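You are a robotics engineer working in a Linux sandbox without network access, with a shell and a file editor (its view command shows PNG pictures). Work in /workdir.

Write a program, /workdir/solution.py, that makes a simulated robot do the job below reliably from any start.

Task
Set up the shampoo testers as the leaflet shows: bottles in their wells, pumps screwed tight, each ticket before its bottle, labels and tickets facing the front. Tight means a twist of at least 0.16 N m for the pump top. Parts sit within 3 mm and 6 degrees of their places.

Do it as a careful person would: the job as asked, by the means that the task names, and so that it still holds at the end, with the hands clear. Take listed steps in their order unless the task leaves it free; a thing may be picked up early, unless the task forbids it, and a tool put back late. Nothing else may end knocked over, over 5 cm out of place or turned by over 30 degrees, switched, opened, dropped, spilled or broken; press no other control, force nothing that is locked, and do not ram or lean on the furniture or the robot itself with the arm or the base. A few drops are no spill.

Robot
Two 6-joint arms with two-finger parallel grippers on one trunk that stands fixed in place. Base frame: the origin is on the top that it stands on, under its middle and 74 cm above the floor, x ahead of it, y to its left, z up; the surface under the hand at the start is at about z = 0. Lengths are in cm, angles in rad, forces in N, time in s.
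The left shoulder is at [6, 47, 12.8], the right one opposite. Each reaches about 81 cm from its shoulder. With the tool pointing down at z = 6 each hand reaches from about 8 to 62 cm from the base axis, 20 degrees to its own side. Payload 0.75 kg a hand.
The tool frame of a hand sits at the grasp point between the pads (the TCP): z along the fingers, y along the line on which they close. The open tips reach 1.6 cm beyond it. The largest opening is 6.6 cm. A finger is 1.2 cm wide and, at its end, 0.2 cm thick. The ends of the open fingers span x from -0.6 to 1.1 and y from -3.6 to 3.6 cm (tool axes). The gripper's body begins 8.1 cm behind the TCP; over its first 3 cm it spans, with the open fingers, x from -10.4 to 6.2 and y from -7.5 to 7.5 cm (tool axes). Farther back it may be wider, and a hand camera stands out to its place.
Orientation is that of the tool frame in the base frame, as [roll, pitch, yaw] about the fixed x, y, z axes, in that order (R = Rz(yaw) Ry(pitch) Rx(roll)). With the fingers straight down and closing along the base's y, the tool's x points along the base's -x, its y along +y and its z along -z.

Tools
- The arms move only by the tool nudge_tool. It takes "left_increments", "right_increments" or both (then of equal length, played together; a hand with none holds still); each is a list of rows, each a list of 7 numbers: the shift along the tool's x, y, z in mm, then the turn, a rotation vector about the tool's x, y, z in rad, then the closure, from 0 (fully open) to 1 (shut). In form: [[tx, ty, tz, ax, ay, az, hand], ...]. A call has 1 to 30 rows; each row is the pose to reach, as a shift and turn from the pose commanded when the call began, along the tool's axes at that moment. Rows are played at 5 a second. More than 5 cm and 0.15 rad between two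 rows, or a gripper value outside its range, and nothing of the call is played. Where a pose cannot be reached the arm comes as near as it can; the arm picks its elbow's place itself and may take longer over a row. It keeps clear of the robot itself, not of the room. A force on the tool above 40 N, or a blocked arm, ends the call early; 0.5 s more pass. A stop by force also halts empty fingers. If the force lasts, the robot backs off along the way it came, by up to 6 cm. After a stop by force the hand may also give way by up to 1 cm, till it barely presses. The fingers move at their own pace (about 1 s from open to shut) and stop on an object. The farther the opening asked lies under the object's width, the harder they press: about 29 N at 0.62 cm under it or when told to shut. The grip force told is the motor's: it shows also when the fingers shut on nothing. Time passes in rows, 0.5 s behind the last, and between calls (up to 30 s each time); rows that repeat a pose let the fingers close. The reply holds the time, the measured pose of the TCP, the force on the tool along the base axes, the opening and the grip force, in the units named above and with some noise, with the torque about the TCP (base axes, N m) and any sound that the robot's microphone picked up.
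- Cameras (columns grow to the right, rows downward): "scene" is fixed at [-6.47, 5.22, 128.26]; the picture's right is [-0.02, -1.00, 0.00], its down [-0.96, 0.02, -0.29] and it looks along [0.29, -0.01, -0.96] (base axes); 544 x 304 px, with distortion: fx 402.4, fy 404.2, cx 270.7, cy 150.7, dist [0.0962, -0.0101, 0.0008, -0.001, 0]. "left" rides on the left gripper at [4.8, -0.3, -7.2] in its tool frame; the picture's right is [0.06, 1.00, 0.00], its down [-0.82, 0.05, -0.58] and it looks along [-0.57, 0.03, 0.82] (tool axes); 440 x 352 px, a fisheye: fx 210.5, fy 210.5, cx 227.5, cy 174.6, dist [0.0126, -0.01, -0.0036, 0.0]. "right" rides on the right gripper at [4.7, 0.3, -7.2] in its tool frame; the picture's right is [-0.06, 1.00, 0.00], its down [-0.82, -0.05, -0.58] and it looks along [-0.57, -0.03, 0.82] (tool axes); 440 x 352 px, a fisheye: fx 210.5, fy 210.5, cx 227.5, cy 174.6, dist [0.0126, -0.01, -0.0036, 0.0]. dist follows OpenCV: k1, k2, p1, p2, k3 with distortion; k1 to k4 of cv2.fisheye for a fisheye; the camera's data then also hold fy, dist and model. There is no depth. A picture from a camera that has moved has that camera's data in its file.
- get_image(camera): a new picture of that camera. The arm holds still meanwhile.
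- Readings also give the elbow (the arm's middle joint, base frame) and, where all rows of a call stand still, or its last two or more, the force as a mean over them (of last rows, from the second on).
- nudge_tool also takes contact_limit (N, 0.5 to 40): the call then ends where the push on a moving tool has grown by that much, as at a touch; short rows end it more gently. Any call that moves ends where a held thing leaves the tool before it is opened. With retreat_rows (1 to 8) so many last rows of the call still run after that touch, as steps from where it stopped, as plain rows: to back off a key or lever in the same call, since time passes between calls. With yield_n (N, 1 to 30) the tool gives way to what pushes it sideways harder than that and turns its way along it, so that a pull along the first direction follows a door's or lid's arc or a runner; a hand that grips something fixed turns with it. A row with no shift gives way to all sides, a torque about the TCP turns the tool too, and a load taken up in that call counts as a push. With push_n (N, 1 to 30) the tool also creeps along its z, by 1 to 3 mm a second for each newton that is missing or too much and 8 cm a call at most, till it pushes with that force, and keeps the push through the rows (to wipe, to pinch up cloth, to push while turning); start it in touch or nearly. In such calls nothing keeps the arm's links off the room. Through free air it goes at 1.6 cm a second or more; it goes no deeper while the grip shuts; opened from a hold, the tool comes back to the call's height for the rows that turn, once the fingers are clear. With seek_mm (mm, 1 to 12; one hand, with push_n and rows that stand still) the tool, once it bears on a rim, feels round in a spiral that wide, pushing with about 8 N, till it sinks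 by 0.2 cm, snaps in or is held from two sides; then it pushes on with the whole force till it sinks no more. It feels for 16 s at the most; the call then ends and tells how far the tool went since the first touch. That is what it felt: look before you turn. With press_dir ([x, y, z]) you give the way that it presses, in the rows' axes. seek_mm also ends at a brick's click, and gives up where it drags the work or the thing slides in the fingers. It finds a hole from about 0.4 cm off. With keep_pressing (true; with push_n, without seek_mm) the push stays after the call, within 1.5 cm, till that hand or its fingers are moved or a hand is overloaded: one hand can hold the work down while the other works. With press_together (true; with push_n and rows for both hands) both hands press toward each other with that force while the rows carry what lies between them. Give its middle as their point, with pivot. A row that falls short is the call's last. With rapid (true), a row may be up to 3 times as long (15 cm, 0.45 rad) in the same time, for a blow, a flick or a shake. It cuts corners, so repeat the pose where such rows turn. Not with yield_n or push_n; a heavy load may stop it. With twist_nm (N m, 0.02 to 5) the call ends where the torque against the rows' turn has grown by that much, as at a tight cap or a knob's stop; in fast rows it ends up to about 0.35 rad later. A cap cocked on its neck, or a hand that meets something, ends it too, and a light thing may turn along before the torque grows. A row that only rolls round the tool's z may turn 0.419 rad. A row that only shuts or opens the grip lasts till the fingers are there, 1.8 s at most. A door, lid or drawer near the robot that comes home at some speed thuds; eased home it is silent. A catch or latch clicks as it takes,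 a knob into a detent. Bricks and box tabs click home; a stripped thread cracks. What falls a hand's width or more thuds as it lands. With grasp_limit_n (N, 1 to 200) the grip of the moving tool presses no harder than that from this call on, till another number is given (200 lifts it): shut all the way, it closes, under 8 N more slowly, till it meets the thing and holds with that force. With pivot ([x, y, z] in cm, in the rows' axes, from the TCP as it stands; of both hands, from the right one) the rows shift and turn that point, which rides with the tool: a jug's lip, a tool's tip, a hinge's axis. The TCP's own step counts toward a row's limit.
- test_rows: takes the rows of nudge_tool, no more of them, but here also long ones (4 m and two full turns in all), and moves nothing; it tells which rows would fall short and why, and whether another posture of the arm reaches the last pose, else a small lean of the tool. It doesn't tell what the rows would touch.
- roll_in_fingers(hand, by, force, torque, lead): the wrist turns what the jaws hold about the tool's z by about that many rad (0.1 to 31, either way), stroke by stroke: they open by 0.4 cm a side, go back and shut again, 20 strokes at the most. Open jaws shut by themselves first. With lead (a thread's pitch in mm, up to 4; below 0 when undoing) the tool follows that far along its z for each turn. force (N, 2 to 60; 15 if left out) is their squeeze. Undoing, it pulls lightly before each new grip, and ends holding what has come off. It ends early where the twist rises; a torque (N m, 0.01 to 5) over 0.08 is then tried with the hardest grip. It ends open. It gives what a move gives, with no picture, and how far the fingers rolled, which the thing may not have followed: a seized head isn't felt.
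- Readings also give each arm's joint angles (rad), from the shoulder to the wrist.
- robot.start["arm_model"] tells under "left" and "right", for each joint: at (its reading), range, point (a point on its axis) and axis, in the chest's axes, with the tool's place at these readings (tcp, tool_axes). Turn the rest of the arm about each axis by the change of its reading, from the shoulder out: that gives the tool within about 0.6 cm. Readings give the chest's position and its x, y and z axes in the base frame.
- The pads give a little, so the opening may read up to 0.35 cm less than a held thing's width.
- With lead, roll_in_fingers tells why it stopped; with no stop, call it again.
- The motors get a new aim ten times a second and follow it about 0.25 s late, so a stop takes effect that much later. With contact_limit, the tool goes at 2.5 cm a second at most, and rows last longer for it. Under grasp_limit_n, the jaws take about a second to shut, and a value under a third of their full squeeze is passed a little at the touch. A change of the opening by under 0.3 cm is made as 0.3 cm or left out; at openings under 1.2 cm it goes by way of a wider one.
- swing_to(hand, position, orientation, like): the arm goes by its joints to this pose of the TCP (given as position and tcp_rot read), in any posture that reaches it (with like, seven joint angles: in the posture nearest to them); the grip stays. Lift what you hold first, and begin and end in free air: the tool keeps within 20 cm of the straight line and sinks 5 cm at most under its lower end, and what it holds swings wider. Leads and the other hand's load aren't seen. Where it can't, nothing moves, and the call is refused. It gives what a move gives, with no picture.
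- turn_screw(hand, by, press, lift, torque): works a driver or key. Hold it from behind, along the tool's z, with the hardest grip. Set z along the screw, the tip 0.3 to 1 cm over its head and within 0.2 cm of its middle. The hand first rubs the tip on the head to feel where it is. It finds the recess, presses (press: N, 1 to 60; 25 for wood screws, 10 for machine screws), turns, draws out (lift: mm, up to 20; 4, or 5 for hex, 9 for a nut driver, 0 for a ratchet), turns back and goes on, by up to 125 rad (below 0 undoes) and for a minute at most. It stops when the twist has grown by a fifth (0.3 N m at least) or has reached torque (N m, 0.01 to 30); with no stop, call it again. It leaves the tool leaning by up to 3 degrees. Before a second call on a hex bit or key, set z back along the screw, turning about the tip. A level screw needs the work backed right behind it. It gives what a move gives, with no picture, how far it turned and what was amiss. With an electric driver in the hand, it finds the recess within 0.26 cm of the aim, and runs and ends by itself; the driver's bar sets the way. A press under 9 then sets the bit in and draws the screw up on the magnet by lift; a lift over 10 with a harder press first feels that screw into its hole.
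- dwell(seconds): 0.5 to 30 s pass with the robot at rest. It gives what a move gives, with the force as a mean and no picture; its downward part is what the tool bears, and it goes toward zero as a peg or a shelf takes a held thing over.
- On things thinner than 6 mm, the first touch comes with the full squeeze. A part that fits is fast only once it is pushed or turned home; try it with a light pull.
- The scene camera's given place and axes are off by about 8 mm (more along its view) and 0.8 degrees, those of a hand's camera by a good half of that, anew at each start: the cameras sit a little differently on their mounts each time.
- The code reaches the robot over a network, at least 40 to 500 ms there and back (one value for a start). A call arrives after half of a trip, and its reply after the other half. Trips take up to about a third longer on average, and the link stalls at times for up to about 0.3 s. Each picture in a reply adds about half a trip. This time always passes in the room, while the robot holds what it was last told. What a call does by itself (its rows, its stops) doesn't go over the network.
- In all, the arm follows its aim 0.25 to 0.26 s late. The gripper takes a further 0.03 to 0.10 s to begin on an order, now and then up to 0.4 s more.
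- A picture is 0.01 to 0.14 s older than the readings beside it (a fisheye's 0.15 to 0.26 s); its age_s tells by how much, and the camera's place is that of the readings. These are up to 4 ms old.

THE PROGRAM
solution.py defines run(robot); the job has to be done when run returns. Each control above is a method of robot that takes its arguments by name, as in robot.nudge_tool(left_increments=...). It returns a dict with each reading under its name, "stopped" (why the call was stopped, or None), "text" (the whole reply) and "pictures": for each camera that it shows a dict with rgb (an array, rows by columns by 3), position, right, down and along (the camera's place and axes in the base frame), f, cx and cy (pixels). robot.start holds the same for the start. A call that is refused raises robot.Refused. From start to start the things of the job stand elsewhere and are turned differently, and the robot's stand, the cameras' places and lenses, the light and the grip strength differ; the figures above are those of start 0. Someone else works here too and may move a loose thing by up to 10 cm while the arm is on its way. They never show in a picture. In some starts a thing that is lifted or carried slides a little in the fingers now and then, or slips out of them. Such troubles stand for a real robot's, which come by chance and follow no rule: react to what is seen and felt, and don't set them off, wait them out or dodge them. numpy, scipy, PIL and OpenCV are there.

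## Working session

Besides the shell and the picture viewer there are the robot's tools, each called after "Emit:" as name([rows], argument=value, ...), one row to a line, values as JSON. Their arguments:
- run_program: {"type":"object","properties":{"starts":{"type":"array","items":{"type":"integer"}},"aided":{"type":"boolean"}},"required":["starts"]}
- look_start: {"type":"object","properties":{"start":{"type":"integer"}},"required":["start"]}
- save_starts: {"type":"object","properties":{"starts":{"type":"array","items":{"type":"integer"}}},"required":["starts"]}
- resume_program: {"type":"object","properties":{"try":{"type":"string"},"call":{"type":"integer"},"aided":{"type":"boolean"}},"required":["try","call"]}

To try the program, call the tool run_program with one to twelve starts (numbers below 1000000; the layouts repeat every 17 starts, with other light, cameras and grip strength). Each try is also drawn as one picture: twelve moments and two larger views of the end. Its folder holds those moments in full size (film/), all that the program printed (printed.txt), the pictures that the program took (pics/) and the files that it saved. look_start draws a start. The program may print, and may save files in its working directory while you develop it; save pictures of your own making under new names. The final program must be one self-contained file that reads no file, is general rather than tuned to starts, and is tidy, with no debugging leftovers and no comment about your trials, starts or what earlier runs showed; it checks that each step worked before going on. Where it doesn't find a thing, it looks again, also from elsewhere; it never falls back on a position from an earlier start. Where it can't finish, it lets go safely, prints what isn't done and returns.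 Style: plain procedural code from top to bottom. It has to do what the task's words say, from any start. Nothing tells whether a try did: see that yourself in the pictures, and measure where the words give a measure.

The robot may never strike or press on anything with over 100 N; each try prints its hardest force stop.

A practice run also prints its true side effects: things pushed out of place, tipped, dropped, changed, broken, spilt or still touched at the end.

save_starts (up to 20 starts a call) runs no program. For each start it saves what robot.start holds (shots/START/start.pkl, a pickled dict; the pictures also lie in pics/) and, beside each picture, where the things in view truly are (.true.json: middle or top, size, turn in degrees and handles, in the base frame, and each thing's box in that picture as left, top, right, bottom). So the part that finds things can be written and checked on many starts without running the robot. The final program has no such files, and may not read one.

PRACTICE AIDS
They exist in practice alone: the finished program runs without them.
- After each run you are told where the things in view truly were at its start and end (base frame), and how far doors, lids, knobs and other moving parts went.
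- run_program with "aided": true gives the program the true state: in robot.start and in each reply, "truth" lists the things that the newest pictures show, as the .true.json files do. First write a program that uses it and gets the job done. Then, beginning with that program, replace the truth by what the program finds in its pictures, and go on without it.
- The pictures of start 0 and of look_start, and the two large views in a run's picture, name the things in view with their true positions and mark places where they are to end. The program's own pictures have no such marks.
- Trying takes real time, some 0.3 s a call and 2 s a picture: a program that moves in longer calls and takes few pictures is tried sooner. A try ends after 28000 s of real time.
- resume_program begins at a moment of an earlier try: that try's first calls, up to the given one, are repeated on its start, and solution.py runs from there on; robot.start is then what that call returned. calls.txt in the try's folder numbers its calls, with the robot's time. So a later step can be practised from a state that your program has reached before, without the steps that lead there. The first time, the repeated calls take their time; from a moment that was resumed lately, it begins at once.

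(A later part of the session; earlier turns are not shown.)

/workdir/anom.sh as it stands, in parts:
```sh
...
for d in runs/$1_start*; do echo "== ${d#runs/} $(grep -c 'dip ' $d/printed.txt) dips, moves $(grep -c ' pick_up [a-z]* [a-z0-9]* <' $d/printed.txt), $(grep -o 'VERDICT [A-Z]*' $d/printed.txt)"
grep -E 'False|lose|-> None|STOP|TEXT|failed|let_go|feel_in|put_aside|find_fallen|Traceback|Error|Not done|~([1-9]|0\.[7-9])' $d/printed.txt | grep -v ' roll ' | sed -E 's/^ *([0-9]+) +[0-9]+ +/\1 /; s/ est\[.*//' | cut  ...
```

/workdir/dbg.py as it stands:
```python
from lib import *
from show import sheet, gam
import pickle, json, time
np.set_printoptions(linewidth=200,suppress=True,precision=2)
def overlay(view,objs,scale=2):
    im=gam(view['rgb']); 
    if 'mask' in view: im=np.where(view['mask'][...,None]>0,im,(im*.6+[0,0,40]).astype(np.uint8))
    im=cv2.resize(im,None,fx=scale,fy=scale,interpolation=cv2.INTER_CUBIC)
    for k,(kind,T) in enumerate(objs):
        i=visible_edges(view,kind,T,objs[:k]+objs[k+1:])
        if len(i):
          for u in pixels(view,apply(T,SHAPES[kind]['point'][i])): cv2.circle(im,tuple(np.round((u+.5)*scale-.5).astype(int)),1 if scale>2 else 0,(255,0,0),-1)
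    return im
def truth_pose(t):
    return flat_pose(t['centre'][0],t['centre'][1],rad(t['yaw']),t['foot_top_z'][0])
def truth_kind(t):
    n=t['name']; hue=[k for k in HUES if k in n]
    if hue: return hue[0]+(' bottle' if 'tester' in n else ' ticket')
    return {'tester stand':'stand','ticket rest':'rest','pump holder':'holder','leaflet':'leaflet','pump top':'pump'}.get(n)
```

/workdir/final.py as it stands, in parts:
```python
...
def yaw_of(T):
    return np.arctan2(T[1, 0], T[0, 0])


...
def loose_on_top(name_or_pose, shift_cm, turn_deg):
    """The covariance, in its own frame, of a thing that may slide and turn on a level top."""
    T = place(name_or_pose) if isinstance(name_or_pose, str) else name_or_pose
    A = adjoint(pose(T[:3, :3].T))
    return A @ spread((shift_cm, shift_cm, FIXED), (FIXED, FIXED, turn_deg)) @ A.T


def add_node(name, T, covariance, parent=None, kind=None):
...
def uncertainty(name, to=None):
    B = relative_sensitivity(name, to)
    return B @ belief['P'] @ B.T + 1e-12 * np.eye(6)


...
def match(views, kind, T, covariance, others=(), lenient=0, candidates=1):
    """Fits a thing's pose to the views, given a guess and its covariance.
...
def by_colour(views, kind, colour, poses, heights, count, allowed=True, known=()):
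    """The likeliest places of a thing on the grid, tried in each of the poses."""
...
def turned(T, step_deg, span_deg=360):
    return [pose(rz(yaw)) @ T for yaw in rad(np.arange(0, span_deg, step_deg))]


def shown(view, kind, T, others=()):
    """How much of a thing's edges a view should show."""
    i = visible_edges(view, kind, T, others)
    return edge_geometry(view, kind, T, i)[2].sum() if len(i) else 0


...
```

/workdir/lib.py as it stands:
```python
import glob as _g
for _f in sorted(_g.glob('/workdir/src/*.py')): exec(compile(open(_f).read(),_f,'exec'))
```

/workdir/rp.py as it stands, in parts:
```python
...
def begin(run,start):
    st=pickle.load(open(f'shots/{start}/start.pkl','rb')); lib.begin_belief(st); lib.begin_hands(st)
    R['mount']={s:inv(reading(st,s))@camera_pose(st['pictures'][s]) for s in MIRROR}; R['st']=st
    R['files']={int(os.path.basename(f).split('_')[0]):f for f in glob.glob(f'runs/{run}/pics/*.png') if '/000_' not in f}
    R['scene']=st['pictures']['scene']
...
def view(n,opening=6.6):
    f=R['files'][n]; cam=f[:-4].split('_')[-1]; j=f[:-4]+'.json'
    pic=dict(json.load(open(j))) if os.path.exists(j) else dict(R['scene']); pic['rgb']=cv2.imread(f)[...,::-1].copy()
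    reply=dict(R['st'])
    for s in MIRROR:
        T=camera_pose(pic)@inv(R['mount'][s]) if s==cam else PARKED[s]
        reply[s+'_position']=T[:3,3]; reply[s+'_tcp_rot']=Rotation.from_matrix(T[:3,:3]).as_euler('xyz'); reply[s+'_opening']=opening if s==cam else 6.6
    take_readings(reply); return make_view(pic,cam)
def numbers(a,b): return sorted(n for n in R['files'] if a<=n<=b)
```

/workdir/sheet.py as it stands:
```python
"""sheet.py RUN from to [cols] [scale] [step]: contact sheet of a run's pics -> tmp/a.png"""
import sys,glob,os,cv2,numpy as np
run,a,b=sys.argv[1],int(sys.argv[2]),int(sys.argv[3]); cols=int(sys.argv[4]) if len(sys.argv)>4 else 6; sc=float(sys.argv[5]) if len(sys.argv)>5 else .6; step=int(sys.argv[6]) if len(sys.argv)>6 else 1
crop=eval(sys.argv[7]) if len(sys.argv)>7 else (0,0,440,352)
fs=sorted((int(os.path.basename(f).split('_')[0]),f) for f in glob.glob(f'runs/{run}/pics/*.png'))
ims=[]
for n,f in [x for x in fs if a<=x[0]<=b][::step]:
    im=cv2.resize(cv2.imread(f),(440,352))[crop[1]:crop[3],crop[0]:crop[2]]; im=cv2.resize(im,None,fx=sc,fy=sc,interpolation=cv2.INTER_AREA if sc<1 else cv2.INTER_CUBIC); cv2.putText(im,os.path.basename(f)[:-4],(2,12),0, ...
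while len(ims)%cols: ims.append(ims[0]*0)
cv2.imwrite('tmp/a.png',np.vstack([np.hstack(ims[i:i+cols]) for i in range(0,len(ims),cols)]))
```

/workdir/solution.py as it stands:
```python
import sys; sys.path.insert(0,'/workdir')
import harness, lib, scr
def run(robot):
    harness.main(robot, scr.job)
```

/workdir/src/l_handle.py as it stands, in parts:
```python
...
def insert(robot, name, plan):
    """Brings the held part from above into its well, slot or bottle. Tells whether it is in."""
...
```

Emit:
run_program(starts=[179,180,181,182,183,187], aided=true)

```text
start 179: the program ran to its end; ended at 3701 s after 1519 calls; force stops 0; side effects: none; picture: runs/065_start179/film.png
truly, at the start (base frame, cm): tester stand middle [30.7, 18.4, 1.7], turned -97.0 degrees; wild fig tester middle [28.4, 46.9, 5.3], turned -95.0 degrees; wild fig ticket middle [13.2, 21.1, 3.1], turned -67.0 degrees; olive leaf tester middle [43.3, 40.7, 5.3], turned -147.0 degrees; olive leaf ticket middle [16.2, 14.3, 3.1], turned -67.0 degrees; almond tester middle [19.5, 44.0, 5.3], turned -25.0 degrees; almond ticket middle [10.3, 28.0, 3.1], turned -67.0 degrees; pump top middle [24.7, 3.8, 2.0], turned 62.0 degrees; pump top middle [39.0, 4.2, 1.3], turned 103.0 degrees; pump top middle [42.1, -11.0, 1.3], turned -38.0 degrees; lane divider middle [31.5, 57.0, 5.9], turned 0.0 degrees; divider rest middle [31.5, 57.0, 1.5], turned 0.0 degrees; new bud box middle [31.8, 68.2, 3.8], turned -93.0 degrees; new bud box middle [23.0, 68.2, 3.8], turned 86.0 degrees; new bud box middle [40.6, 68.2, 3.8], turned -82.0 degrees; ticket rest middle [13.2, 21.1, 1.1], turned -67.0 degrees
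truly, at the end (base frame, cm): tester stand middle [30.7, 18.4, 1.7], turned -97.0 degrees; wild fig tester middle [33.6, 27.7, 6.1], turned -96.0 degrees; wild fig ticket middle [27.3, 28.3, 4.2], turned -96.0 degrees; olive leaf tester middle [32.6, 18.3, 6.1], turned -97.0 degrees; olive leaf ticket middle [26.2, 18.9, 4.2], turned -97.0 degrees; almond tester middle [31.4, 8.8, 6.1], turned -96.0 degrees; almond ticket middle [25.1, 9.5, 4.2], turned -97.0 degrees; pump top middle [32.9, 27.6, 7.6], turned -76.0 degrees; pump top middle [32.3, 19.0, 7.6], turned -159.0 degrees; pump top middle [31.0, 9.5, 7.6], turned -151.0 degrees; lane divider middle [31.5, 57.0, 5.9], turned 0.0 degrees; divider rest middle [31.5, 57.0, 1.5], turned 0.0 degrees; new bud box middle [23.0, 68.2, 3.8], turned 86.0 degrees; new bud box middle [31.8, 68.2, 3.8], turned -93.0 degrees; ticket rest middle [13.2, 21.3, 1.1], turned -67.0 degrees; new bud box middle [40.6, 68.2, 3.8], turned -82.0 degrees
  put_down almond ticket <left tilt0 w0.3 c0.2 final>
1500  3672    watch_ticket right almond ticket -> False 
1502  3674    look#224 almond t:92/27 stand:83/124 est[9.44 -4.56 6.22 yaw0 tilt0] true[9.42 -4.49 foot6.2 yaw1 tilt0]
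1506  3679    look#225 almond t:92/27 stand:67/121 est[9.43 -4.71 3.71 yaw-0 tilt0] true[9.43 -4.59 foot3.7 yaw0 tilt0]
1509  3685    dip [0.01 0.08 1.2 ] Fz 1.9
1511  3686    look#226 almond t:91/25 stand:66/114 est[9.48 -4.61 2.77 yaw0 tilt0] true[9.42 -4.49 foot2.7 yaw1 tilt0]
1512  3689    lower 0 -> True 0.06 Fz 10.3
1517  3695    look#227 stand:65/149 almond t:92/33 est[9.50 -4.64 1.60 yaw0 tilt1] true[9.52 -4.47 foot1.6 yaw0 tilt0]
1517  3695   locate almond ticket -> True 
1517  3695  RESULT None
VERDICT OK 3700s 1519 calls fb 0.1/1/0 ft 0.1/1/0 fp 13.4 ob 0.2/0/0 ot 0.1/0/0 op 13.4 ab 0.1/1/0 at 0.2/0/0 ap 13.4
settles 83 err pct [0.11 0.15 0.18 0.28] calls 0.7 {'left': array([5., 8., 7., 4., 2., 6.]), 'right': array([ 4., 13., 10.,  3.,  2.,  6.])}

start 180: the program ran to its end; ended at 2396 s after 1035 calls; force stops 0; side effects: none; picture: runs/065_start180/film.png
truly, at the start (base frame, cm): tester stand middle [41.9, 19.2, 1.7], turned -78.0 degrees; wild fig tester middle [36.1, 41.3, 5.3], turned -106.0 degrees; wild fig ticket middle [19.9, 21.2, 3.1], turned -89.0 degrees; olive leaf tester middle [46.9, 42.1, 5.3], turned -116.0 degrees; olive leaf ticket middle [20.0, 13.7, 3.1], turned -89.0 degrees; almond tester middle [26.6, 44.1, 5.3], turned -33.0 degrees; almond ticket middle [19.7, 28.7, 3.1], turned -89.0 degrees; pump top middle [22.3, -0.7, 1.6], turned 6.0 degrees; pump top middle [36.2, -14.3, 1.3], turned 116.0 degrees; pump top middle [15.4, 10.3, 1.9], turned -92.0 degrees; pump holder middle [32.8, -2.1, 4.9], turned -89.0 degrees; ticket rest middle [19.9, 21.2, 1.1], turned -89.0 degrees; lane divider middle [36.5, 57.0, 5.9], turned 0.0 degrees; leaflet middle [63.7, 17.6, 13.3], turned -89.0 degrees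; divider rest middle [36.5, 57.0, 1.5], turned 0.0 degrees
truly, at the end (base frame, cm): tester stand middle [41.9, 19.2, 1.7], turned -78.0 degrees; wild fig tester middle [41.5, 28.9, 6.1], turned -78.0 degrees; wild fig ticket middle [35.3, 27.6, 4.2], turned -77.0 degrees; olive leaf tester middle [43.6, 19.6, 6.1], turned -76.0 degrees; olive leaf ticket middle [37.4, 18.2, 4.2], turned -77.0 degrees; almond tester middle [45.7, 10.3, 6.1], turned -80.0 degrees; almond ticket middle [39.5, 9.0, 4.2], turned -78.0 degrees; pump top middle [40.9, 29.2, 7.6], turned -123.0 degrees; pump top middle [43.7, 20.3, 7.6], turned 171.0 degrees; pump top middle [46.0, 11.0, 7.6], turned 162.0 degrees; lane divider middle [36.5, 57.0, 5.9], turned 0.0 degrees; divider rest middle [36.5, 57.0, 1.5], turned 0.0 degrees; new bud box middle [28.0, 68.2, 3.8], turned 86.0 degrees; ticket rest middle [19.7, 21.2, 1.1], turned -89.0 degrees; new bud box middle [36.8, 68.2, 3.8], turned -93.0 degrees; new bud box middle [45.6, 68.2, 3.8], turned -82.0 degrees
  2384   see_nozzle True [1.2  0.45 0.  ] [0.   0.03 9.38] yaw-112 sum12.4 true[yaw-111 top13.4 tilt0]
1029  2384  put_in_place pump 3 almond bottle
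1029  2384   locate pump 3 -> True 
1029  2384  tighten pump 3
1033  2390   look#176 stand:89/189 almond b:94/38 pump 3:71/24 est[9.50 1.88 0.93 yaw-2 tilt1] true[9.50 1.87 foot0.8 yaw-2 tilt0]
1033  2390   see_nozzle True [1.08 0.53 0.  ] [-0.01  0.03  9.4 ] yaw-119 sum12.6 true[yaw-120 top13.4 tilt0]
1033  2390  put_in_place fig ticket stand
1033  2390   locate fig ticket -> True 
1033  2390  put_in_place olive ticket stand
1033  2390   locate olive ticket -> True 
1033  2390  put_in_place almond ticket stand
1033  2390   locate almond ticket -> True 
1033  2390  RESULT None
VERDICT OK 2395s 1035 calls fb 0.1/0/0 ft 0.1/1/0 fp 13.4 ob 0.0/2/0 ot 0.1/1/0 op 13.4 ab 0.1/-2/0 at 0.2/0/2 ap 13.4
settles 81 err pct [0.1  0.14 0.21 0.32] calls 1.0 {'left': array([ 6., 12.,  8.,  2.,  2.,  4.]), 'right': array([ 4., 15.,  6.,  2.,  4.,  8.])}

start 181: the program ran to its end; ended at 3073 s after 1388 calls; force stops 0; side effects: none; picture: runs/065_start181/film.png
truly, at the start (base frame, cm): tester stand middle [36.9, 10.2, 1.7], turned -98.0 degrees; wild fig tester middle [36.1, 33.2, 5.3], turned -93.0 degrees; wild fig ticket middle [20.7, 17.3, 3.1], turned -110.0 degrees; olive leaf tester middle [44.0, 34.9, 5.3], turned -126.0 degrees; olive leaf ticket middle [18.2, 10.3, 3.1], turned -110.0 degrees; almond tester middle [17.0, 36.3, 5.3], turned -43.0 degrees; almond ticket middle [23.2, 24.4, 3.1], turned -110.0 degrees; pump top middle [46.0, -23.4, 1.3], turned -77.0 degrees; pump top middle [21.8, -19.7, 1.2], turned 106.0 degrees; pump top middle [46.2, -10.6, 1.3], turned -98.0 degrees; pump holder middle [34.6, -13.2, 4.9], turned -98.0 degrees; lane divider middle [36.5, 52.0, 5.9], turned 0.0 degrees; divider rest middle [36.5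, 52.0, 1.5], turned 0.0 degrees; ticket rest middle [20.7, 17.3, 1.1], turned -110.0 degrees; new bud box middle [36.8, 63.2, 3.8], turned -93.0 degrees; leaflet middle [64.2, 22.9, 13.3], turned -85.0 degrees
truly, at the end (base frame, cm): tester stand middle [36.9, 10.2, 1.7], turned -98.0 degrees; wild fig tester middle [40.0, 19.4, 6.1], turned -100.0 degrees; wild fig ticket middle [33.7, 20.3, 4.2], turned -98.0 degrees; olive leaf tester middle [38.6, 9.9, 6.1], turned -100.0 degrees; olive leaf ticket middle [32.3, 10.8, 4.2], turned -98.0 degrees; almond tester middle [37.4, 0.5, 6.1], turned -98.0 degrees; almond ticket middle [31.0, 1.5, 4.2], turned -98.0 degrees; pump top middle [37.6, 1.2, 7.6], turned 162.0 degrees; pump top middle [38.8, 9.2, 7.6], turned 13.0 degrees; pump top middle [40.2, 20.1, 7.6], turned 164.0 degrees; lane divider middle [36.5, 52.0, 5.9], turned 0.0 degrees; new bud box middle [28.0, 63.2, 3.8], turned 86.0 degrees; divider rest middle [36.5, 52.0, 1.5], turned 0.0 degrees; new bud box middle [36.8, 63.2, 3.8], turned -93.0 degrees; ticket rest middle [20.7, 16.2, 1.1], turned -108.0 degrees; new bud box middle [45.6, 63.2, 3.8], turned -82.0 degrees
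3063   see_nozzle True [ 1.09  0.47 -3.  ] [-0.01  0.05  9.38] yaw114 sum11.1 true[yaw111 top13.4 tilt0]
1382  3063  put_in_place pump 3 almond bottle
1382  3063   locate pump 3 -> True 
1382  3063  tighten pump 3
1386  3068   look#207 stand:86/196 almond b:95/36 pump 3:58/29 est[9.51 1.86 0.87 yaw0 tilt1] true[9.54 1.85 foot0.8 yaw0 tilt0]
1386  3068   see_nozzle True [1.12 0.58 3.  ] [-0.02 -0.01  9.69] yaw-87 sum12.1 true[yaw-100 top13.4 tilt0]
1386  3068  put_in_place fig ticket stand
1386  3068   locate fig ticket -> True 
1386  3068  put_in_place olive ticket stand
1386  3068   locate olive ticket -> True 
1386  3068  put_in_place almond ticket stand
1386  3068   locate almond ticket -> True 
1386  3068  RESULT None
VERDICT OK 3073s 1388 calls fb 0.1/-2/0 ft 0.1/0/0 fp 13.4 ob 0.1/-2/0 ot 0.0/0/0 op 13.4 ab 0.1/0/0 at 0.1/0/0 ap 13.4
settles 83 err pct [0.11 0.15 0.25 0.4 ] calls 1.3 {'left': array([ 6., 11.,  6.,  3.,  3.,  5.]), 'right': array([ 7., 13.,  8.,  2.,  6.,  6.])}

start 182: the program ran to its end; ended at 3112 s after 1401 calls; force stops 0; side effects: none; picture: runs/065_start182/film.png
truly, at the start (base frame, cm): tester stand middle [33.7, -1.3, 1.7], turned -91.0 degrees; wild fig tester middle [36.3, 27.2, 5.3], turned -70.0 degrees; wild fig ticket middle [23.2, -2.6, 3.1], turned -89.0 degrees; olive leaf tester middle [48.1, 24.8, 5.3], turned -141.0 degrees; olive leaf ticket middle [23.4, -10.1, 3.1], turned -89.0 degrees; almond tester middle [28.9, 19.4, 5.3], turned -8.0 degrees; almond ticket middle [23.0, 4.9, 3.1], turned -89.0 degrees; pump top middle [22.6, -31.6, 1.5], turned 76.0 degrees; pump top middle [13.5, -17.0, 1.3], turned 171.0 degrees; pump top middle [48.0, 1.5, 1.3], turned 93.0 degrees; pump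 holder middle [32.9, -28.2, 4.9], turned -93.0 degrees; ticket rest middle [23.2, -2.6, 1.1], turned -89.0 degrees; lane divider middle [36.5, 37.0, 5.9], turned 0.0 degrees; divider rest middle [36.5, 37.0, 1.5], turned 0.0 degrees; leaflet middle [63.3, -4.8, 13.3], turned -94.0 degrees; new bud box middle [36.8, 48.2, 3.8], turned -93.0 degrees
truly, at the end (base frame, cm): tester stand middle [33.7, -1.3, 1.7], turned -91.0 degrees; wild fig tester middle [35.7, 8.2, 6.1], turned -92.0 degrees; wild fig ticket middle [29.4, 8.2, 4.2], turned -91.0 degrees; olive leaf tester middle [35.5, -1.3, 6.1], turned -91.0 degrees; olive leaf ticket middle [29.1, -1.2, 4.2], turned -91.0 degrees; almond tester middle [35.4, -11.0, 6.1], turned -91.0 degrees; almond ticket middle [28.9, -10.7, 4.2], turned -91.0 degrees; pump top middle [35.6, -0.6, 7.6], turned 171.0 degrees; pump top middle [35.6, -10.3, 7.6], turned 158.0 degrees; pump top middle [36.0, 8.9, 7.6], turned 160.0 degrees; new bud box middle [28.0, 48.2, 3.8], turned 86.0 degrees; new bud box middle [36.8, 48.2, 3.8], turned -93.0 degrees; lane divider middle [36.5, 37.0, 5.9], turned 0.0 degrees; divider rest middle [36.5, 37.0, 1.5], turned 0.0 degrees; pump holder middle [33.0, -27.9, 4.9], turned -93.0 degrees; new bud box middle [45.6, 48.2, 3.8], turned -82.0 degrees
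1395  3103   see_nozzle True [1.29 0.49 0.  ] [ 0.  -0.   9.3] yaw-99 sum12.5 true[yaw-98 top13.4 tilt0]
1395  3103  put_in_place pump 3 almond bottle
1395  3103   locate pump 3 -> True 
1395  3103  tighten pump 3
1399  3108   look#223 stand:77/150 almond b:94/38 pump 3:70/21 est[9.57 1.92 0.82 yaw1 tilt1] true[9.67 1.87 foot0.8 yaw0 tilt0]
1399  3108   see_nozzle True [1.25 0.36 0.  ] [-0.01  0.02  9.3 ] yaw-111 sum12.5 true[yaw-111 top13.4 tilt0]
1399  3108  put_in_place fig ticket stand
1399  3108   locate fig ticket -> True 
1399  3108  put_in_place olive ticket stand
1399  3108   locate olive ticket -> True 
1399  3108  put_in_place almond ticket stand
1399  3108   locate almond ticket -> True 
1399  3108  RESULT None
VERDICT OK 3112s 1401 calls fb 0.1/-1/0 ft 0.2/0/0 fp 13.4 ob 0.1/0/0 ot 0.1/0/0 op 13.4 ab 0.2/0/0 at 0.0/0/1 ap 13.4
settles 83 err pct [0.11 0.15 0.22 0.31] calls 1.0 {'left': array([ 5., 12.,  7.,  2.,  2.,  5.]), 'right': array([ 5., 13.,  5.,  3.,  2.,  4.])}

start 183: the program ran to its end; ended at 3215 s after 1374 calls; force stops 0; side effects: none; picture: runs/065_start183/film.png
truly, at the start (base frame, cm): tester stand middle [33.6, 9.9, 1.7], turned -90.0 degrees; wild fig tester middle [36.8, 31.3, 5.3], turned -51.0 degrees; wild fig ticket middle [19.9, 9.9, 3.1], turned -92.0 degrees; olive leaf tester middle [44.7, 30.6, 5.3], turned -36.0 degrees; olive leaf ticket middle [19.6, 2.4, 3.1], turned -92.0 degrees; almond tester middle [26.0, 38.7, 5.3], turned 74.0 degrees; almond ticket middle [20.2, 17.4, 3.1], turned -92.0 degrees; pump top middle [25.9, -12.6, 1.3], turned -33.0 degrees; pump top middle [28.0, -23.8, 0.8], turned -154.0 degrees; pump top middle [48.6, -6.5, 1.3], turned 51.0 degrees; pump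 holder middle [37.3, -15.3, 4.9], turned -90.0 degrees; ticket rest middle [19.9, 9.9, 1.1], turned -92.0 degrees; lane divider middle [36.5, 47.0, 5.9], turned 0.0 degrees; divider rest middle [36.5, 47.0, 1.5], turned 0.0 degrees; leaflet middle [64.2, 8.1, 13.3], turned -90.0 degrees; new bud box middle [36.8, 58.2, 3.8], turned -93.0 degrees
truly, at the end (base frame, cm): tester stand middle [33.6, 9.9, 1.7], turned -90.0 degrees; wild fig tester middle [35.4, 19.4, 6.1], turned -90.0 degrees; wild fig ticket middle [29.1, 19.3, 4.2], turned -90.0 degrees; olive leaf tester middle [35.5, 10.0, 6.1], turned -90.0 degrees; olive leaf ticket middle [29.0, 10.0, 4.2], turned -90.0 degrees; almond tester middle [35.4, 0.4, 6.1], turned -90.0 degrees; almond ticket middle [28.9, 0.5, 4.2], turned -91.0 degrees; pump top middle [35.6, 10.7, 7.6], turned 170.0 degrees; pump top middle [35.0, 20.0, 7.6], turned -140.0 degrees; pump top middle [35.7, -0.3, 7.6], turned 23.0 degrees; lane divider middle [36.5, 47.0, 5.9], turned 0.0 degrees; new bud box middle [28.0, 58.2, 3.8], turned 86.0 degrees; divider rest middle [36.5, 47.0, 1.5], turned 0.0 degrees; new bud box middle [36.8, 58.2, 3.8], turned -93.0 degrees; new bud box middle [45.6, 58.2, 3.8], turned -82.0 degrees; pump holder middle [37.3, -15.2, 4.9], turned -90.0 degrees

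1368  3204   see_nozzle True [1.07 0.48 0.  ] [-0.02  0.03  9.4 ] yaw-98 sum12.3 true[yaw-100 top13.4 tilt0]
1368  3204  put_in_place pump 3 almond bottle
1368  3204   locate pump 3 -> True 
1368  3204  tighten pump 3
1372  3209   look#210 stand:84/209 almond b:95/38 pump 3:92/23 est[9.51 1.88 0.89 yaw0 tilt0] true[9.50 1.80 foot0.8 yaw0 tilt0]
1372  3209   see_nozzle True [0.99 0.58 0.  ] [0.01 0.01 9.27] yaw114 sum12.5 true[yaw113 top13.4 tilt0]
1372  3209  put_in_place fig ticket stand
1372  3209   locate fig ticket -> True 
1372  3209  put_in_place olive ticket stand
1372  3209   locate olive ticket -> True 
1372  3209  put_in_place almond ticket stand
1372  3209   locate almond ticket -> True 
1372  3209  RESULT None
VERDICT OK 3214s 1374 calls fb 0.0/0/0 ft 0.2/0/0 fp 13.4 ob 0.2/0/0 ot 0.1/0/0 op 13.4 ab 0.0/0/0 at 0.1/-1/0 ap 13.4
settles 87 err pct [0.12 0.16 0.21 0.49] calls 1.4 {'left': array([ 4., 12.,  8.,  1.,  2.,  4.]), 'right': array([ 5., 14.,  6.,  4.,  4.,  6.])}

start 187: the program ran to its end; ended at 630 s after 290 calls; force stops 0; side effects: none; picture: runs/065_start187/film.png
truly, at the start (base frame, cm): tester stand middle [40.1, -0.7, 1.7], turned -93.0 degrees; wild fig tester middle [33.3, 19.0, 5.3], turned -68.0 degrees; wild fig ticket middle [28.6, 0.0, 3.1], turned -93.0 degrees; olive leaf tester middle [46.2, 30.6, 5.3], turned -146.0 degrees; olive leaf ticket middle [28.2, -7.5, 3.1], turned -93.0 degrees; almond tester middle [23.0, 23.1, 5.3], turned 61.0 degrees; almond ticket middle [29.1, 7.4, 3.1], turned -93.0 degrees; pump top middle [23.0, 3.6, 1.3], turned -50.0 degrees; pump top middle [22.6, -19.7, 1.3], turned -175.0 degrees; pump top middle [29.2, -15.6, 0.8], turned 51.0 degrees; pump holder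 middle [39.7, -24.2, 4.9], turned -93.0 degrees; ticket rest middle [28.6, 0.0, 1.1], turned -93.0 degrees; leaflet middle [61.2, 10.6, 13.3], turned -92.0 degrees; lane divider middle [36.5, 42.0, 5.9], turned 0.0 degrees; divider rest middle [36.5, 42.0, 1.5], turned 0.0 degrees
truly, at the end (base frame, cm): tester stand middle [40.1, -0.7, 1.7], turned -93.0 degrees; wild fig tester middle [33.3, 19.0, 5.3], turned -68.0 degrees; wild fig ticket middle [28.6, 0.0, 3.1], turned -93.0 degrees; olive leaf tester middle [46.2, 30.6, 5.3], turned -146.0 degrees; olive leaf ticket middle [28.2, -7.5, 3.1], turned -93.0 degrees; almond tester middle [23.0, 23.1, 5.3], turned 61.0 degrees; almond ticket middle [29.1, 7.4, 3.1], turned -93.0 degrees; pump top middle [23.0, 3.6, 1.3], turned -50.0 degrees; pump top middle [39.1, -23.8, 7.4], turned -114.0 degrees; pump top middle [42.5, -11.9, 3.9], turned -58.0 degrees; new bud box middle [28.0, 53.2, 3.8], turned 86.0 degrees; lane divider middle [36.5, 42.0, 5.9], turned 0.0 degrees; new bud box middle [36.8, 53.2, 3.8], turned -93.0 degrees; divider rest middle [36.5, 42.0, 1.5], turned 0.0 degrees; new bud box middle [45.6, 53.2, 3.8], turned -82.0 degrees; pump holder middle [39.7, -24.2, 4.9], turned -93.0 degrees
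d:59/71! pump 2:81/88 holder:69/176 
 156   359    lower 1.2 -> True 0.72 Fz 2.3
 157   361    lower 0 -> True 0.34 Fz 11.9
 162   367    look#27 stand:79/82 pump 2:80/127~0.3,0 
 162   367   locate pump 2 -> True 
 162   367  STAGE holder True
 164   372  TRUE pump [23.   3.6  1.3] in stand [ -3.32 -17.18   1.3 ] tilt 90 yaw -50.0
 164   372  TRUE pump [ 39.1 -23.8   7.4] in stand [23.05  0.56  7.4 ] tilt 0 yaw -114.0
 164   372  TRUE pump [ 42.5 -11.9   3.9] in stand [10.97  3.23  3.9 ] tilt 79 yaw -58.0
 164   372  AFRESH
 167   376  explore 
 207   458   find stand -> False 
 248   544   find stand -> False 
 289   628   find stand -> False 
 289   628  RESULT finding the stand and reading the leaflet
VERDICT FAIL 628s 290 calls fb 13.7/25/0! ft 11.7/0/0! fp None! ob 31.7/-53/0! ot 10.2/0/0! op None! ab 38.1/154/0! at 18.3/0/0! ap None!
settles 9 err pct [0.1  0.12 0.12 0.12] calls 1.3 {'left': array([ 4., 11.,  9.,  2.,  3.,  6.]), 'right': array([ 4., 11.,  9.,  2.,  3.,  6.])}
```

```bash
cd /workdir && cp solution.py tmp/sol_scr.py && cp tmp/final_v3.py solution.py; for s in 179 180 181 182 183; do echo "== $s"; grep -v '^$' runs/065_start$s/printed.txt | awk '/TRUE pump/{print} /AFRESH/{f=1} f' | grep -E 'TRUE|find pump|confirm pump|find_fallen|plan_move pump|lose|let_go|False|STOP|TEXT' | grep -v -E ' roll |watch_ticket|lower 0' | sed -E 's/^ *([0-9]+) +[0-9]+ +/\1 /' | cut -c1-110 | head -26; done
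```

```text
== 179
227 TRUE pump [30.3 26.8  5.3] in stand [-8.48 -1.87  5.3 ] tilt 121 yaw -93.0
227 TRUE pump [31.2  8.8  6.6] in stand [9.29 1.1  6.6 ] tilt 180 yaw -39.0
227 TRUE pump [28.5 -4.7  7.4] in stand [23.01 -0.02  7.4 ] tilt 0 yaw -94.0
282 find pump 1 -> False (10s)
305 find pump 1 -> False (12s)
305 find pump 1 -> False (10s)
305 confirm pump 1 -> False (22s)
305 find pump 2 -> False (10s)
305 find pump 2 -> False (11s)
305 confirm pump 2 -> False (21s)
305 find pump 3 -> False (11s)
305 find pump 3 -> False (11s)
305 confirm pump 3 -> False (22s)
359 find_fallen pump 1 True 0.93 [32.5  26.91  3.51] [ 0.86  0.04 -0.52] (49s)
366 confirm pump 1 -> True (51s)
366 plan_move pump 1 stand -> <left tilt98 w0.4 c7.5 [45. 15.]> (7s)
386 plan_move pump 1 stand -> <left tilt60 w3.1 c0.0 final> 
440 find_fallen pump 2 True 0.93 [31.17  8.06  4.19] [ 0.01 -0.   -1.  ] (54s)
452 confirm pump 2 -> True (57s)
452 plan_move pump 2 stand -> <left tilt113 w0.4 c8.3 [48. 36.]> 
473 plan_move pump 2 stand -> <left tilt70 w3.1 c0.8 final> 
527 find_fallen pump 3 False 0.44 (66s)
527 find pump 3 -> False (10s)
527 confirm pump 3 -> False (75s)
581 find_fallen pump 3 False 0.52 (57s)
581 find pump 3 -> False (10s)
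== 180
186 TRUE pump [22.2 -0.6  1.6] in stand [ 15.2  -24.18   1.6 ] tilt 90 yaw 5.0
186 TRUE pump [37.5 11.3  4.7] in stand [ 7.04 -6.6   4.7 ] tilt 90 yaw 115.0
186 TRUE pump [32.3 -1.3  7.4] in stand [ 18.15 -14.5    7.4 ] tilt 0 yaw -135.0
241 find pump 1 -> True (12s)
273 confirm pump 1 -> True (20s)
273 find pump 2 -> False (17s)
273 find pump 2 -> False (18s)
273 confirm pump 2 -> False (35s)
273 find pump 3 -> False (17s)
273 find pump 3 -> False (16s)
273 confirm pump 3 -> False (34s)
273 plan_move pump 1 stand -> <left tilt60 w3.1 c1.3 final> 
328 find_fallen pump 2 True 0.88 [40.59 12.18  5.08] [ 0.9   0.43 -0.01] (45s)
335 confirm pump 2 -> True (49s)
335 plan_move pump 2 stand -> <left tilt90 w3.1 c7.5 [30. 15.]> (7s)
354 plan_move pump 2 stand -> <left tilt60 w3.1 c0.0 final> 
409 find_fallen pump 3 True 0.71 [33.58 -1.61  9.9 ] [0.   0.01 1.  ] (45s)
416 confirm pump 3 -> True (52s)
416 plan_move pump 3 stand -> <right tilt70 w3.1 c0.5 final> 
514 plan_move pump 1 fig bottle -> <left tilt60 w3.1 c3.0 final> (106s)
628 plan_move pump 2 olive bottle -> <left tilt80 w3.1 c1.6 final> (12s)
741 plan_move pump 3 almond bottle -> <right tilt70 w3.1 c0.9 final> (3s)
== 181
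196 TRUE pump [ 33.9 -13.    7.4] in stand [23.56 -0.19  7.4 ] tilt 0 yaw -100.0
196 TRUE pump [37.  -2.7  5. ] in stand [12.93  1.46  5.  ] tilt 120 yaw -38.0
196 TRUE pump [40.1 10.3  4.7] in stand [-0.37  2.73  4.7 ] tilt 90 yaw -153.0
252 find pump 1 -> False (9s)
274 find pump 1 -> False (10s)
274 find pump 1 -> False (10s)
274 confirm pump 1 -> False (20s)
274 find pump 2 -> False (11s)
274 find pump 2 -> False (10s)
274 confirm pump 2 -> False (20s)
274 find pump 3 -> False (10s)
274 find pump 3 -> False (10s)
274 confirm pump 3 -> False (19s)
327 find_fallen pump 1 True 0.80 [39.89 12.64  5.13] [-0.45  0.89 -0.01] (41s)
334 confirm pump 1 -> True (45s)
334 plan_move pump 1 stand -> <left tilt40 w3.1 c7.5 [12. -3.]> (8s)
354 plan_move pump 1 stand -> <left tilt60 w3.1 c0.0 final> 
406 find_fallen pump 2 True 0.89 [37.31 -0.81  3.55] [ 0.18  0.84 -0.52] (42s)
412 confirm pump 2 -> True (45s)
412 plan_move pump 2 stand -> <left tilt97 w0.4 c7.5 [12. 21.]> (16s)
436 plan_move pump 2 stand -> <left tilt60 w3.1 c0.0 final> 
488 find_fallen pump 3 False 0.34 (63s)
488 find pump 3 -> False (9s)
488 confirm pump 3 -> False (72s)
542 find_fallen pump 3 False 0.43 (50s)
542 find pump 3 -> False (11s)
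== 182
208 TRUE pump [27.7 -2.4  4.6] in stand [ 1.02 -5.79  4.6 ] tilt 90 yaw 151.0
208 TRUE pump [ 32.6 -27.4   7.4] in stand [25.9  -0.32  7.4 ] tilt 0 yaw -127.0
208 TRUE pump [53.1  6.2  1.3] in stand [-8.16 19.41  1.3 ] tilt 90 yaw -27.0
263 find pump 1 -> True (12s)
291 confirm pump 1 -> True (5s)
291 find pump 2 -> False (14s)
291 find pump 2 -> False (15s)
291 confirm pump 2 -> False (29s)
291 find pump 3 -> False (16s)
291 find pump 3 -> False (15s)
291 confirm pump 3 -> False (30s)
291 plan_move pump 1 stand -> <right tilt60 w3.1 c0.2 final> 
345 find_fallen pump 2 True 0.92 [29.29 -0.81  5.05] [ 0.5   0.86 -0.01] (42s)
351 confirm pump 2 -> True (46s)
351 plan_move pump 2 stand -> <left tilt82 w0.9 c7.7 [12. 15.]> (15s)
372 plan_move pump 2 stand -> <left tilt60 w3.1 c0.0 final> (3s)
424 find_fallen pump 3 True 0.62 [58.32 53.88  4.59] [-0.58  0.02 -0.81] (39s)
437 study -> False 
437 find pump 3 -> False (9s)
437 confirm pump 3 -> False (50s)
490 find_fallen pump 3 True 0.57 [58.14 53.81  4.75] [-0.61 -0.   -0.79] (43s)
500 study -> False 
500 find pump 3 -> False (9s)
500 confirm pump 3 -> False (54s)
553 find_fallen pump 3 True 0.57 [58.25 53.76  4.87] [-0.61 -0.01 -0.79] (46s)
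563 study -> False 
== 183
232 TRUE pump [29.3 13.5  4.7] in stand [-3.64 -4.42  4.7 ] tilt 90 yaw 180.0
232 TRUE pump [ 27.9 -23.9   1.1] in stand [33.76 -5.67  1.1 ] tilt 88 yaw -164.0
232 TRUE pump [ 38.2 -15.    7.4] in stand [24.82  4.6   7.4 ] tilt 0 yaw 103.0
287 find pump 1 -> True (13s)
314 confirm pump 1 -> True (4s)
314 find pump 2 -> False (17s)
314 find pump 2 -> False (15s)
314 confirm pump 2 -> False (32s)
314 find pump 3 -> False (16s)
314 find pump 3 -> False (16s)
314 confirm pump 3 -> False (32s)
314 plan_move pump 1 stand -> <right tilt90 w3.1 c2.4 final> (4s)
368 find_fallen pump 2 True 0.91 [30.06 15.91  5.02] [ 0.01  1.   -0.  ] (47s)
377 confirm pump 2 -> True (51s)
377 plan_move pump 2 stand -> <left tilt82 w0.9 c7.7 [21. 30.]> (9s)
401 plan_move pump 2 stand -> <left tilt70 w3.1 c0.0 final> 
453 find_fallen pump 3 False 0.42 (42s)
453 find pump 3 -> False (10s)
453 confirm pump 3 -> False (53s)
506 find_fallen pump 3 True 0.60 [31.79 47.44  6.36] [-0.76  0.06 -0.65] (55s)
516 study -> False 
516 find pump 3 -> False (11s)
516 confirm pump 3 -> False (68s)
570 find_fallen pump 3 False 0.37 (36s)
570 find pump 3 -> False (9s)
570 confirm pump 3 -> False (45s)
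```

```bash
cd /workdir && cat rp.py; ls runs/065_start187/pics | tail -12
```

```text
"""dev: replays an unaided run's pictures offline (readings rebuilt from the cameras' places)"""
import lib,glob,os,json,pickle,cv2
from dbg import *
def begin(run,start):
    st=pickle.load(open(f'shots/{start}/start.pkl','rb')); lib.begin_belief(st); lib.begin_hands(st)
    R['mount']={s:inv(reading(st,s))@camera_pose(st['pictures'][s]) for s in MIRROR}; R['st']=st
    R['files']={int(os.path.basename(f).split('_')[0]):f for f in glob.glob(f'runs/{run}/pics/*.png') if '/000_' not in f}
    R['scene']=st['pictures']['scene']
R={}
def view(n,opening=6.6):
    f=R['files'][n]; cam=f[:-4].split('_')[-1]; j=f[:-4]+'.json'
    pic=dict(json.load(open(j))) if os.path.exists(j) else dict(R['scene']); pic['rgb']=cv2.imread(f)[...,::-1].copy()
    reply=dict(R['st'])
    for s in MIRROR:
        T=camera_pose(pic)@inv(R['mount'][s]) if s==cam else PARKED[s]
        reply[s+'_position']=T[:3,3]; reply[s+'_tcp_rot']=Rotation.from_matrix(T[:3,:3]).as_euler('xyz'); reply[s+'_opening']=opening if s==cam else 6.6
    take_readings(reply); return make_view(pic,cam)
def numbers(a,b): return sorted(n for n in R['files'] if a<=n<=b)
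319_right.json
319_right.png
322_right.json
322_right.png
325_right.json
325_right.png
328_right.json
328_right.png
331_scene.json
331_scene.png
332_scene.json
332_scene.png
```

Emit:
save_starts(starts=[179,180,181,182,183,187])

```text
shots/179: start.pkl, pics/000_scene.true.json, pics/000_right.true.json, pics/000_left.true.json
shots/180: start.pkl, pics/000_scene.true.json, pics/000_right.true.json, pics/000_left.true.json
shots/181: start.pkl, pics/000_scene.true.json, pics/000_right.true.json, pics/000_left.true.json
shots/182: start.pkl, pics/000_scene.true.json, pics/000_right.true.json, pics/000_left.true.json
shots/183: start.pkl, pics/000_scene.true.json, pics/000_right.true.json, pics/000_left.true.json
shots/187: start.pkl, pics/000_scene.true.json, pics/000_right.true.json, pics/000_left.true.json
```

```bash
cd /workdir && sed -n '/^def match/,$p' src/e_match.py; ls runs/065_start187/pics/*.png | sed 's/.*\///' | tr '\n' ' '
```

```text
def match(views, kind, T, covariance, others=(), lenient=0, candidates=1):
    """Fits a thing's pose to the views, given a guess and its covariance.

    Returns the pose, its covariance, the share of the edges that were found and their amount."""
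    covariance = covariance + 1e-10 * np.eye(6)
    doubt, useful = 0, []
    for view in views:
        i = visible_edges(view, kind, T, others)
        if len(i) >= 8:
            J = edge_geometry(view, kind, T, i)[3]
            doubt = max(doubt, np.sqrt(np.einsum('ni,ij,nj->n', J, covariance, J).mean()))
            useful.append(view)
    changes = np.zeros((1, 6))
    if doubt > 1.5:
        tries = int(np.clip(200 * doubt, 400, 2400) * np.sqrt(candidates))
        changes = search_widely(useful, kind, T, covariance, others, tries, lenient)[:candidates]
    return max((refine(useful, kind, T, covariance, others, change, lenient) for change in changes),
               key=lambda fit: fit['merit'])


def surroundings(but=()):
    return [(nodes[name]['kind'], place(name)) for name in things() if name not in but]


def track(view, name, least=0.5, slack=None):
    """Matches a known thing in a new view and learns from it if it is there. Returns the fit.

    If it fits poorly, it may have moved by as much as the covariance slack allows."""
    camera = view['camera'] + ' camera'
    view['pose'] = place(camera)
    kind, T, others = nodes[name]['kind'], place(name), surroundings([name])
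    parent = nodes[name]['parent']
    lenient = .6 * (parent == 'rest' if 'ticket' in name else parent is not None or 'pump' in name)
    fit = match([view], kind, T, uncertainty(name, camera), others, lenient, 3)
    if slack is not None and fit['quality'] < .85 and fit['amount'] >= 12:
        moved = match([view], kind, T, uncertainty(name, camera) + slack, others, lenient, 6)
        if moved['merit'] > fit['merit'] + .08 and moved['quality'] > least:
            loosen(name, slack)
            fit = moved
    fit['good'] = fit['quality'] >= least and fit['amount'] >= 12
    if fit['good']:
        accept(name, camera, inv(view['pose']) @ fit['T'], fit['covariance'])
        view['pose'] = place(camera)
    return fit
000_left.png 000_right.png 000_scene.png 009_left.png 013_left.png 017_left.png 021_left.png 025_left.png 029_left.png 035_right.png 039_right.png 043_right.png 047_right.png 051_right.png 055_right.png 059_scene.png 063_right.png 067_right.png 070_right.png 074_right.png 078_right.png 083_left.png 086_left.png 090_left.png 094_left.png 097_left.png 101_left.png 106_right.png 109_right.png 113_right.png 117_right.png 121_left.png 127_right.png 131_right.png 136_right.png 145_right.png 150_right.png 153_right.png 159_right.png 163_right.png 171_right.png 178_right.png 182_right.png 196_right.png 198_scene.png 204_left.png 207_left.png 211_left.png 214_left.png 217_left.png 220_left.png 225_right.png 228_right.png 231_right.png 235_right.png 238_right.png 241_right.png 244_scene.png 247_left.png 250_left.png 253_left.png 257_left.png 260_left.png 263_left.png 269_right.png 272_right.png 275_right.png 278_right.png 281_right.png 285_right.png 288_scene.png 291_left.png 294_left.png 297_left.png 300_left.png 304_left.png 307_left.png 312_right.png 315_right.png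 319_right.png 322_right.png 325_right.png 328_right.png 331_scene.png 332_scene.png 
```

```bash
cd /workdir && cat > tmp/q3.py <<'E'
import sys; sys.path.insert(0,'/workdir')
import lib,rp
from lib import *
np.set_printoptions(precision=2,suppress=True,linewidth=160)
for a,b in ((9,59),(204,244),(247,288),(291,331)):
    rp.begin('065_start187',187); V=[rp.view(n) for n in rp.numbers(a,b)]
    for T in by_colour(V,'stand','dark',turned(LEVEL,5,180),[STAND_TOP-.1],3,GRID[...,0]>14):
        fullest=sorted(V,key=lambda v:-shown(v,'stand',T))[:4]; sc=[]
        for X in turned(LEVEL,180):
            add_node('stand',T@X,loose_on_top(T,2,4),None,'stand')
            sc.append([match([v],'stand',T@X,uncertainty('stand',v['camera']+' camera'))['quality'] for v in fullest])
        print(a,T[:2,3],round(np.degrees(yaw_of(T))),np.array(sc).ravel(),np.mean(sc,1))
E
python tmp/q3.py; python sheet.py 065_start187 204 244 5 .62
```

```text
9 [41.5 -2. ] 80 [0.53 0.53 0.69 0.66 0.96 0.95 0.99 0.99] [0.6  0.97]
9 [42.   1.5] 80 [0.52 0.68 0.66 0.72 0.96 0.99 0.99 0.92] [0.65 0.96]
9 [ 14.5 -41.5] 0 [0.14 0.33 0.23 0.25 0.12 0.35 0.26 0.23] [0.24 0.24]
204 [ 14.5 -41.5] 0 [0.17 0.17 0.2  0.22 0.2  0.34 0.24 0.21] [0.19 0.25]
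204 [41.5 -1.5] 80 [0.51 0.69 0.65 0.52 0.93 0.93 0.99 0.9 ] [0.59 0.94]
204 [39.5  2.5] 60 [0.25 0.25 0.16 0.29 0.27 0.25 0.57 0.75] [0.24 0.46]
247 [39.5  3. ] 65 [0.35 0.23 0.17 0.24 0.28 0.25 0.83 0.98] [0.25 0.58]
247 [ 14.5 -41.5] 0 [0.13 0.23 0.16 0.29 0.18 0.16 0.37 0.23] [0.2  0.23]
247 [ 14.5 -42. ] 165 [0.13 0.18 0.22 0.28 0.13 0.22 0.14 0.25] [0.2  0.18]
291 [ 14.5 -41.5] 0 [0.2  0.16 0.16 0.25 0.17 0.29 0.36 0.2 ] [0.19 0.26]
291 [41. -2.] 80 [0.5  0.53 0.58 0.7  0.83 0.98 0.88 0.89] [0.58 0.89]
291 [42.   3.5] 80 [0.52 0.68 0.35 0.59 0.98 0.89 0.83 0.97] [0.53 0.92]
```

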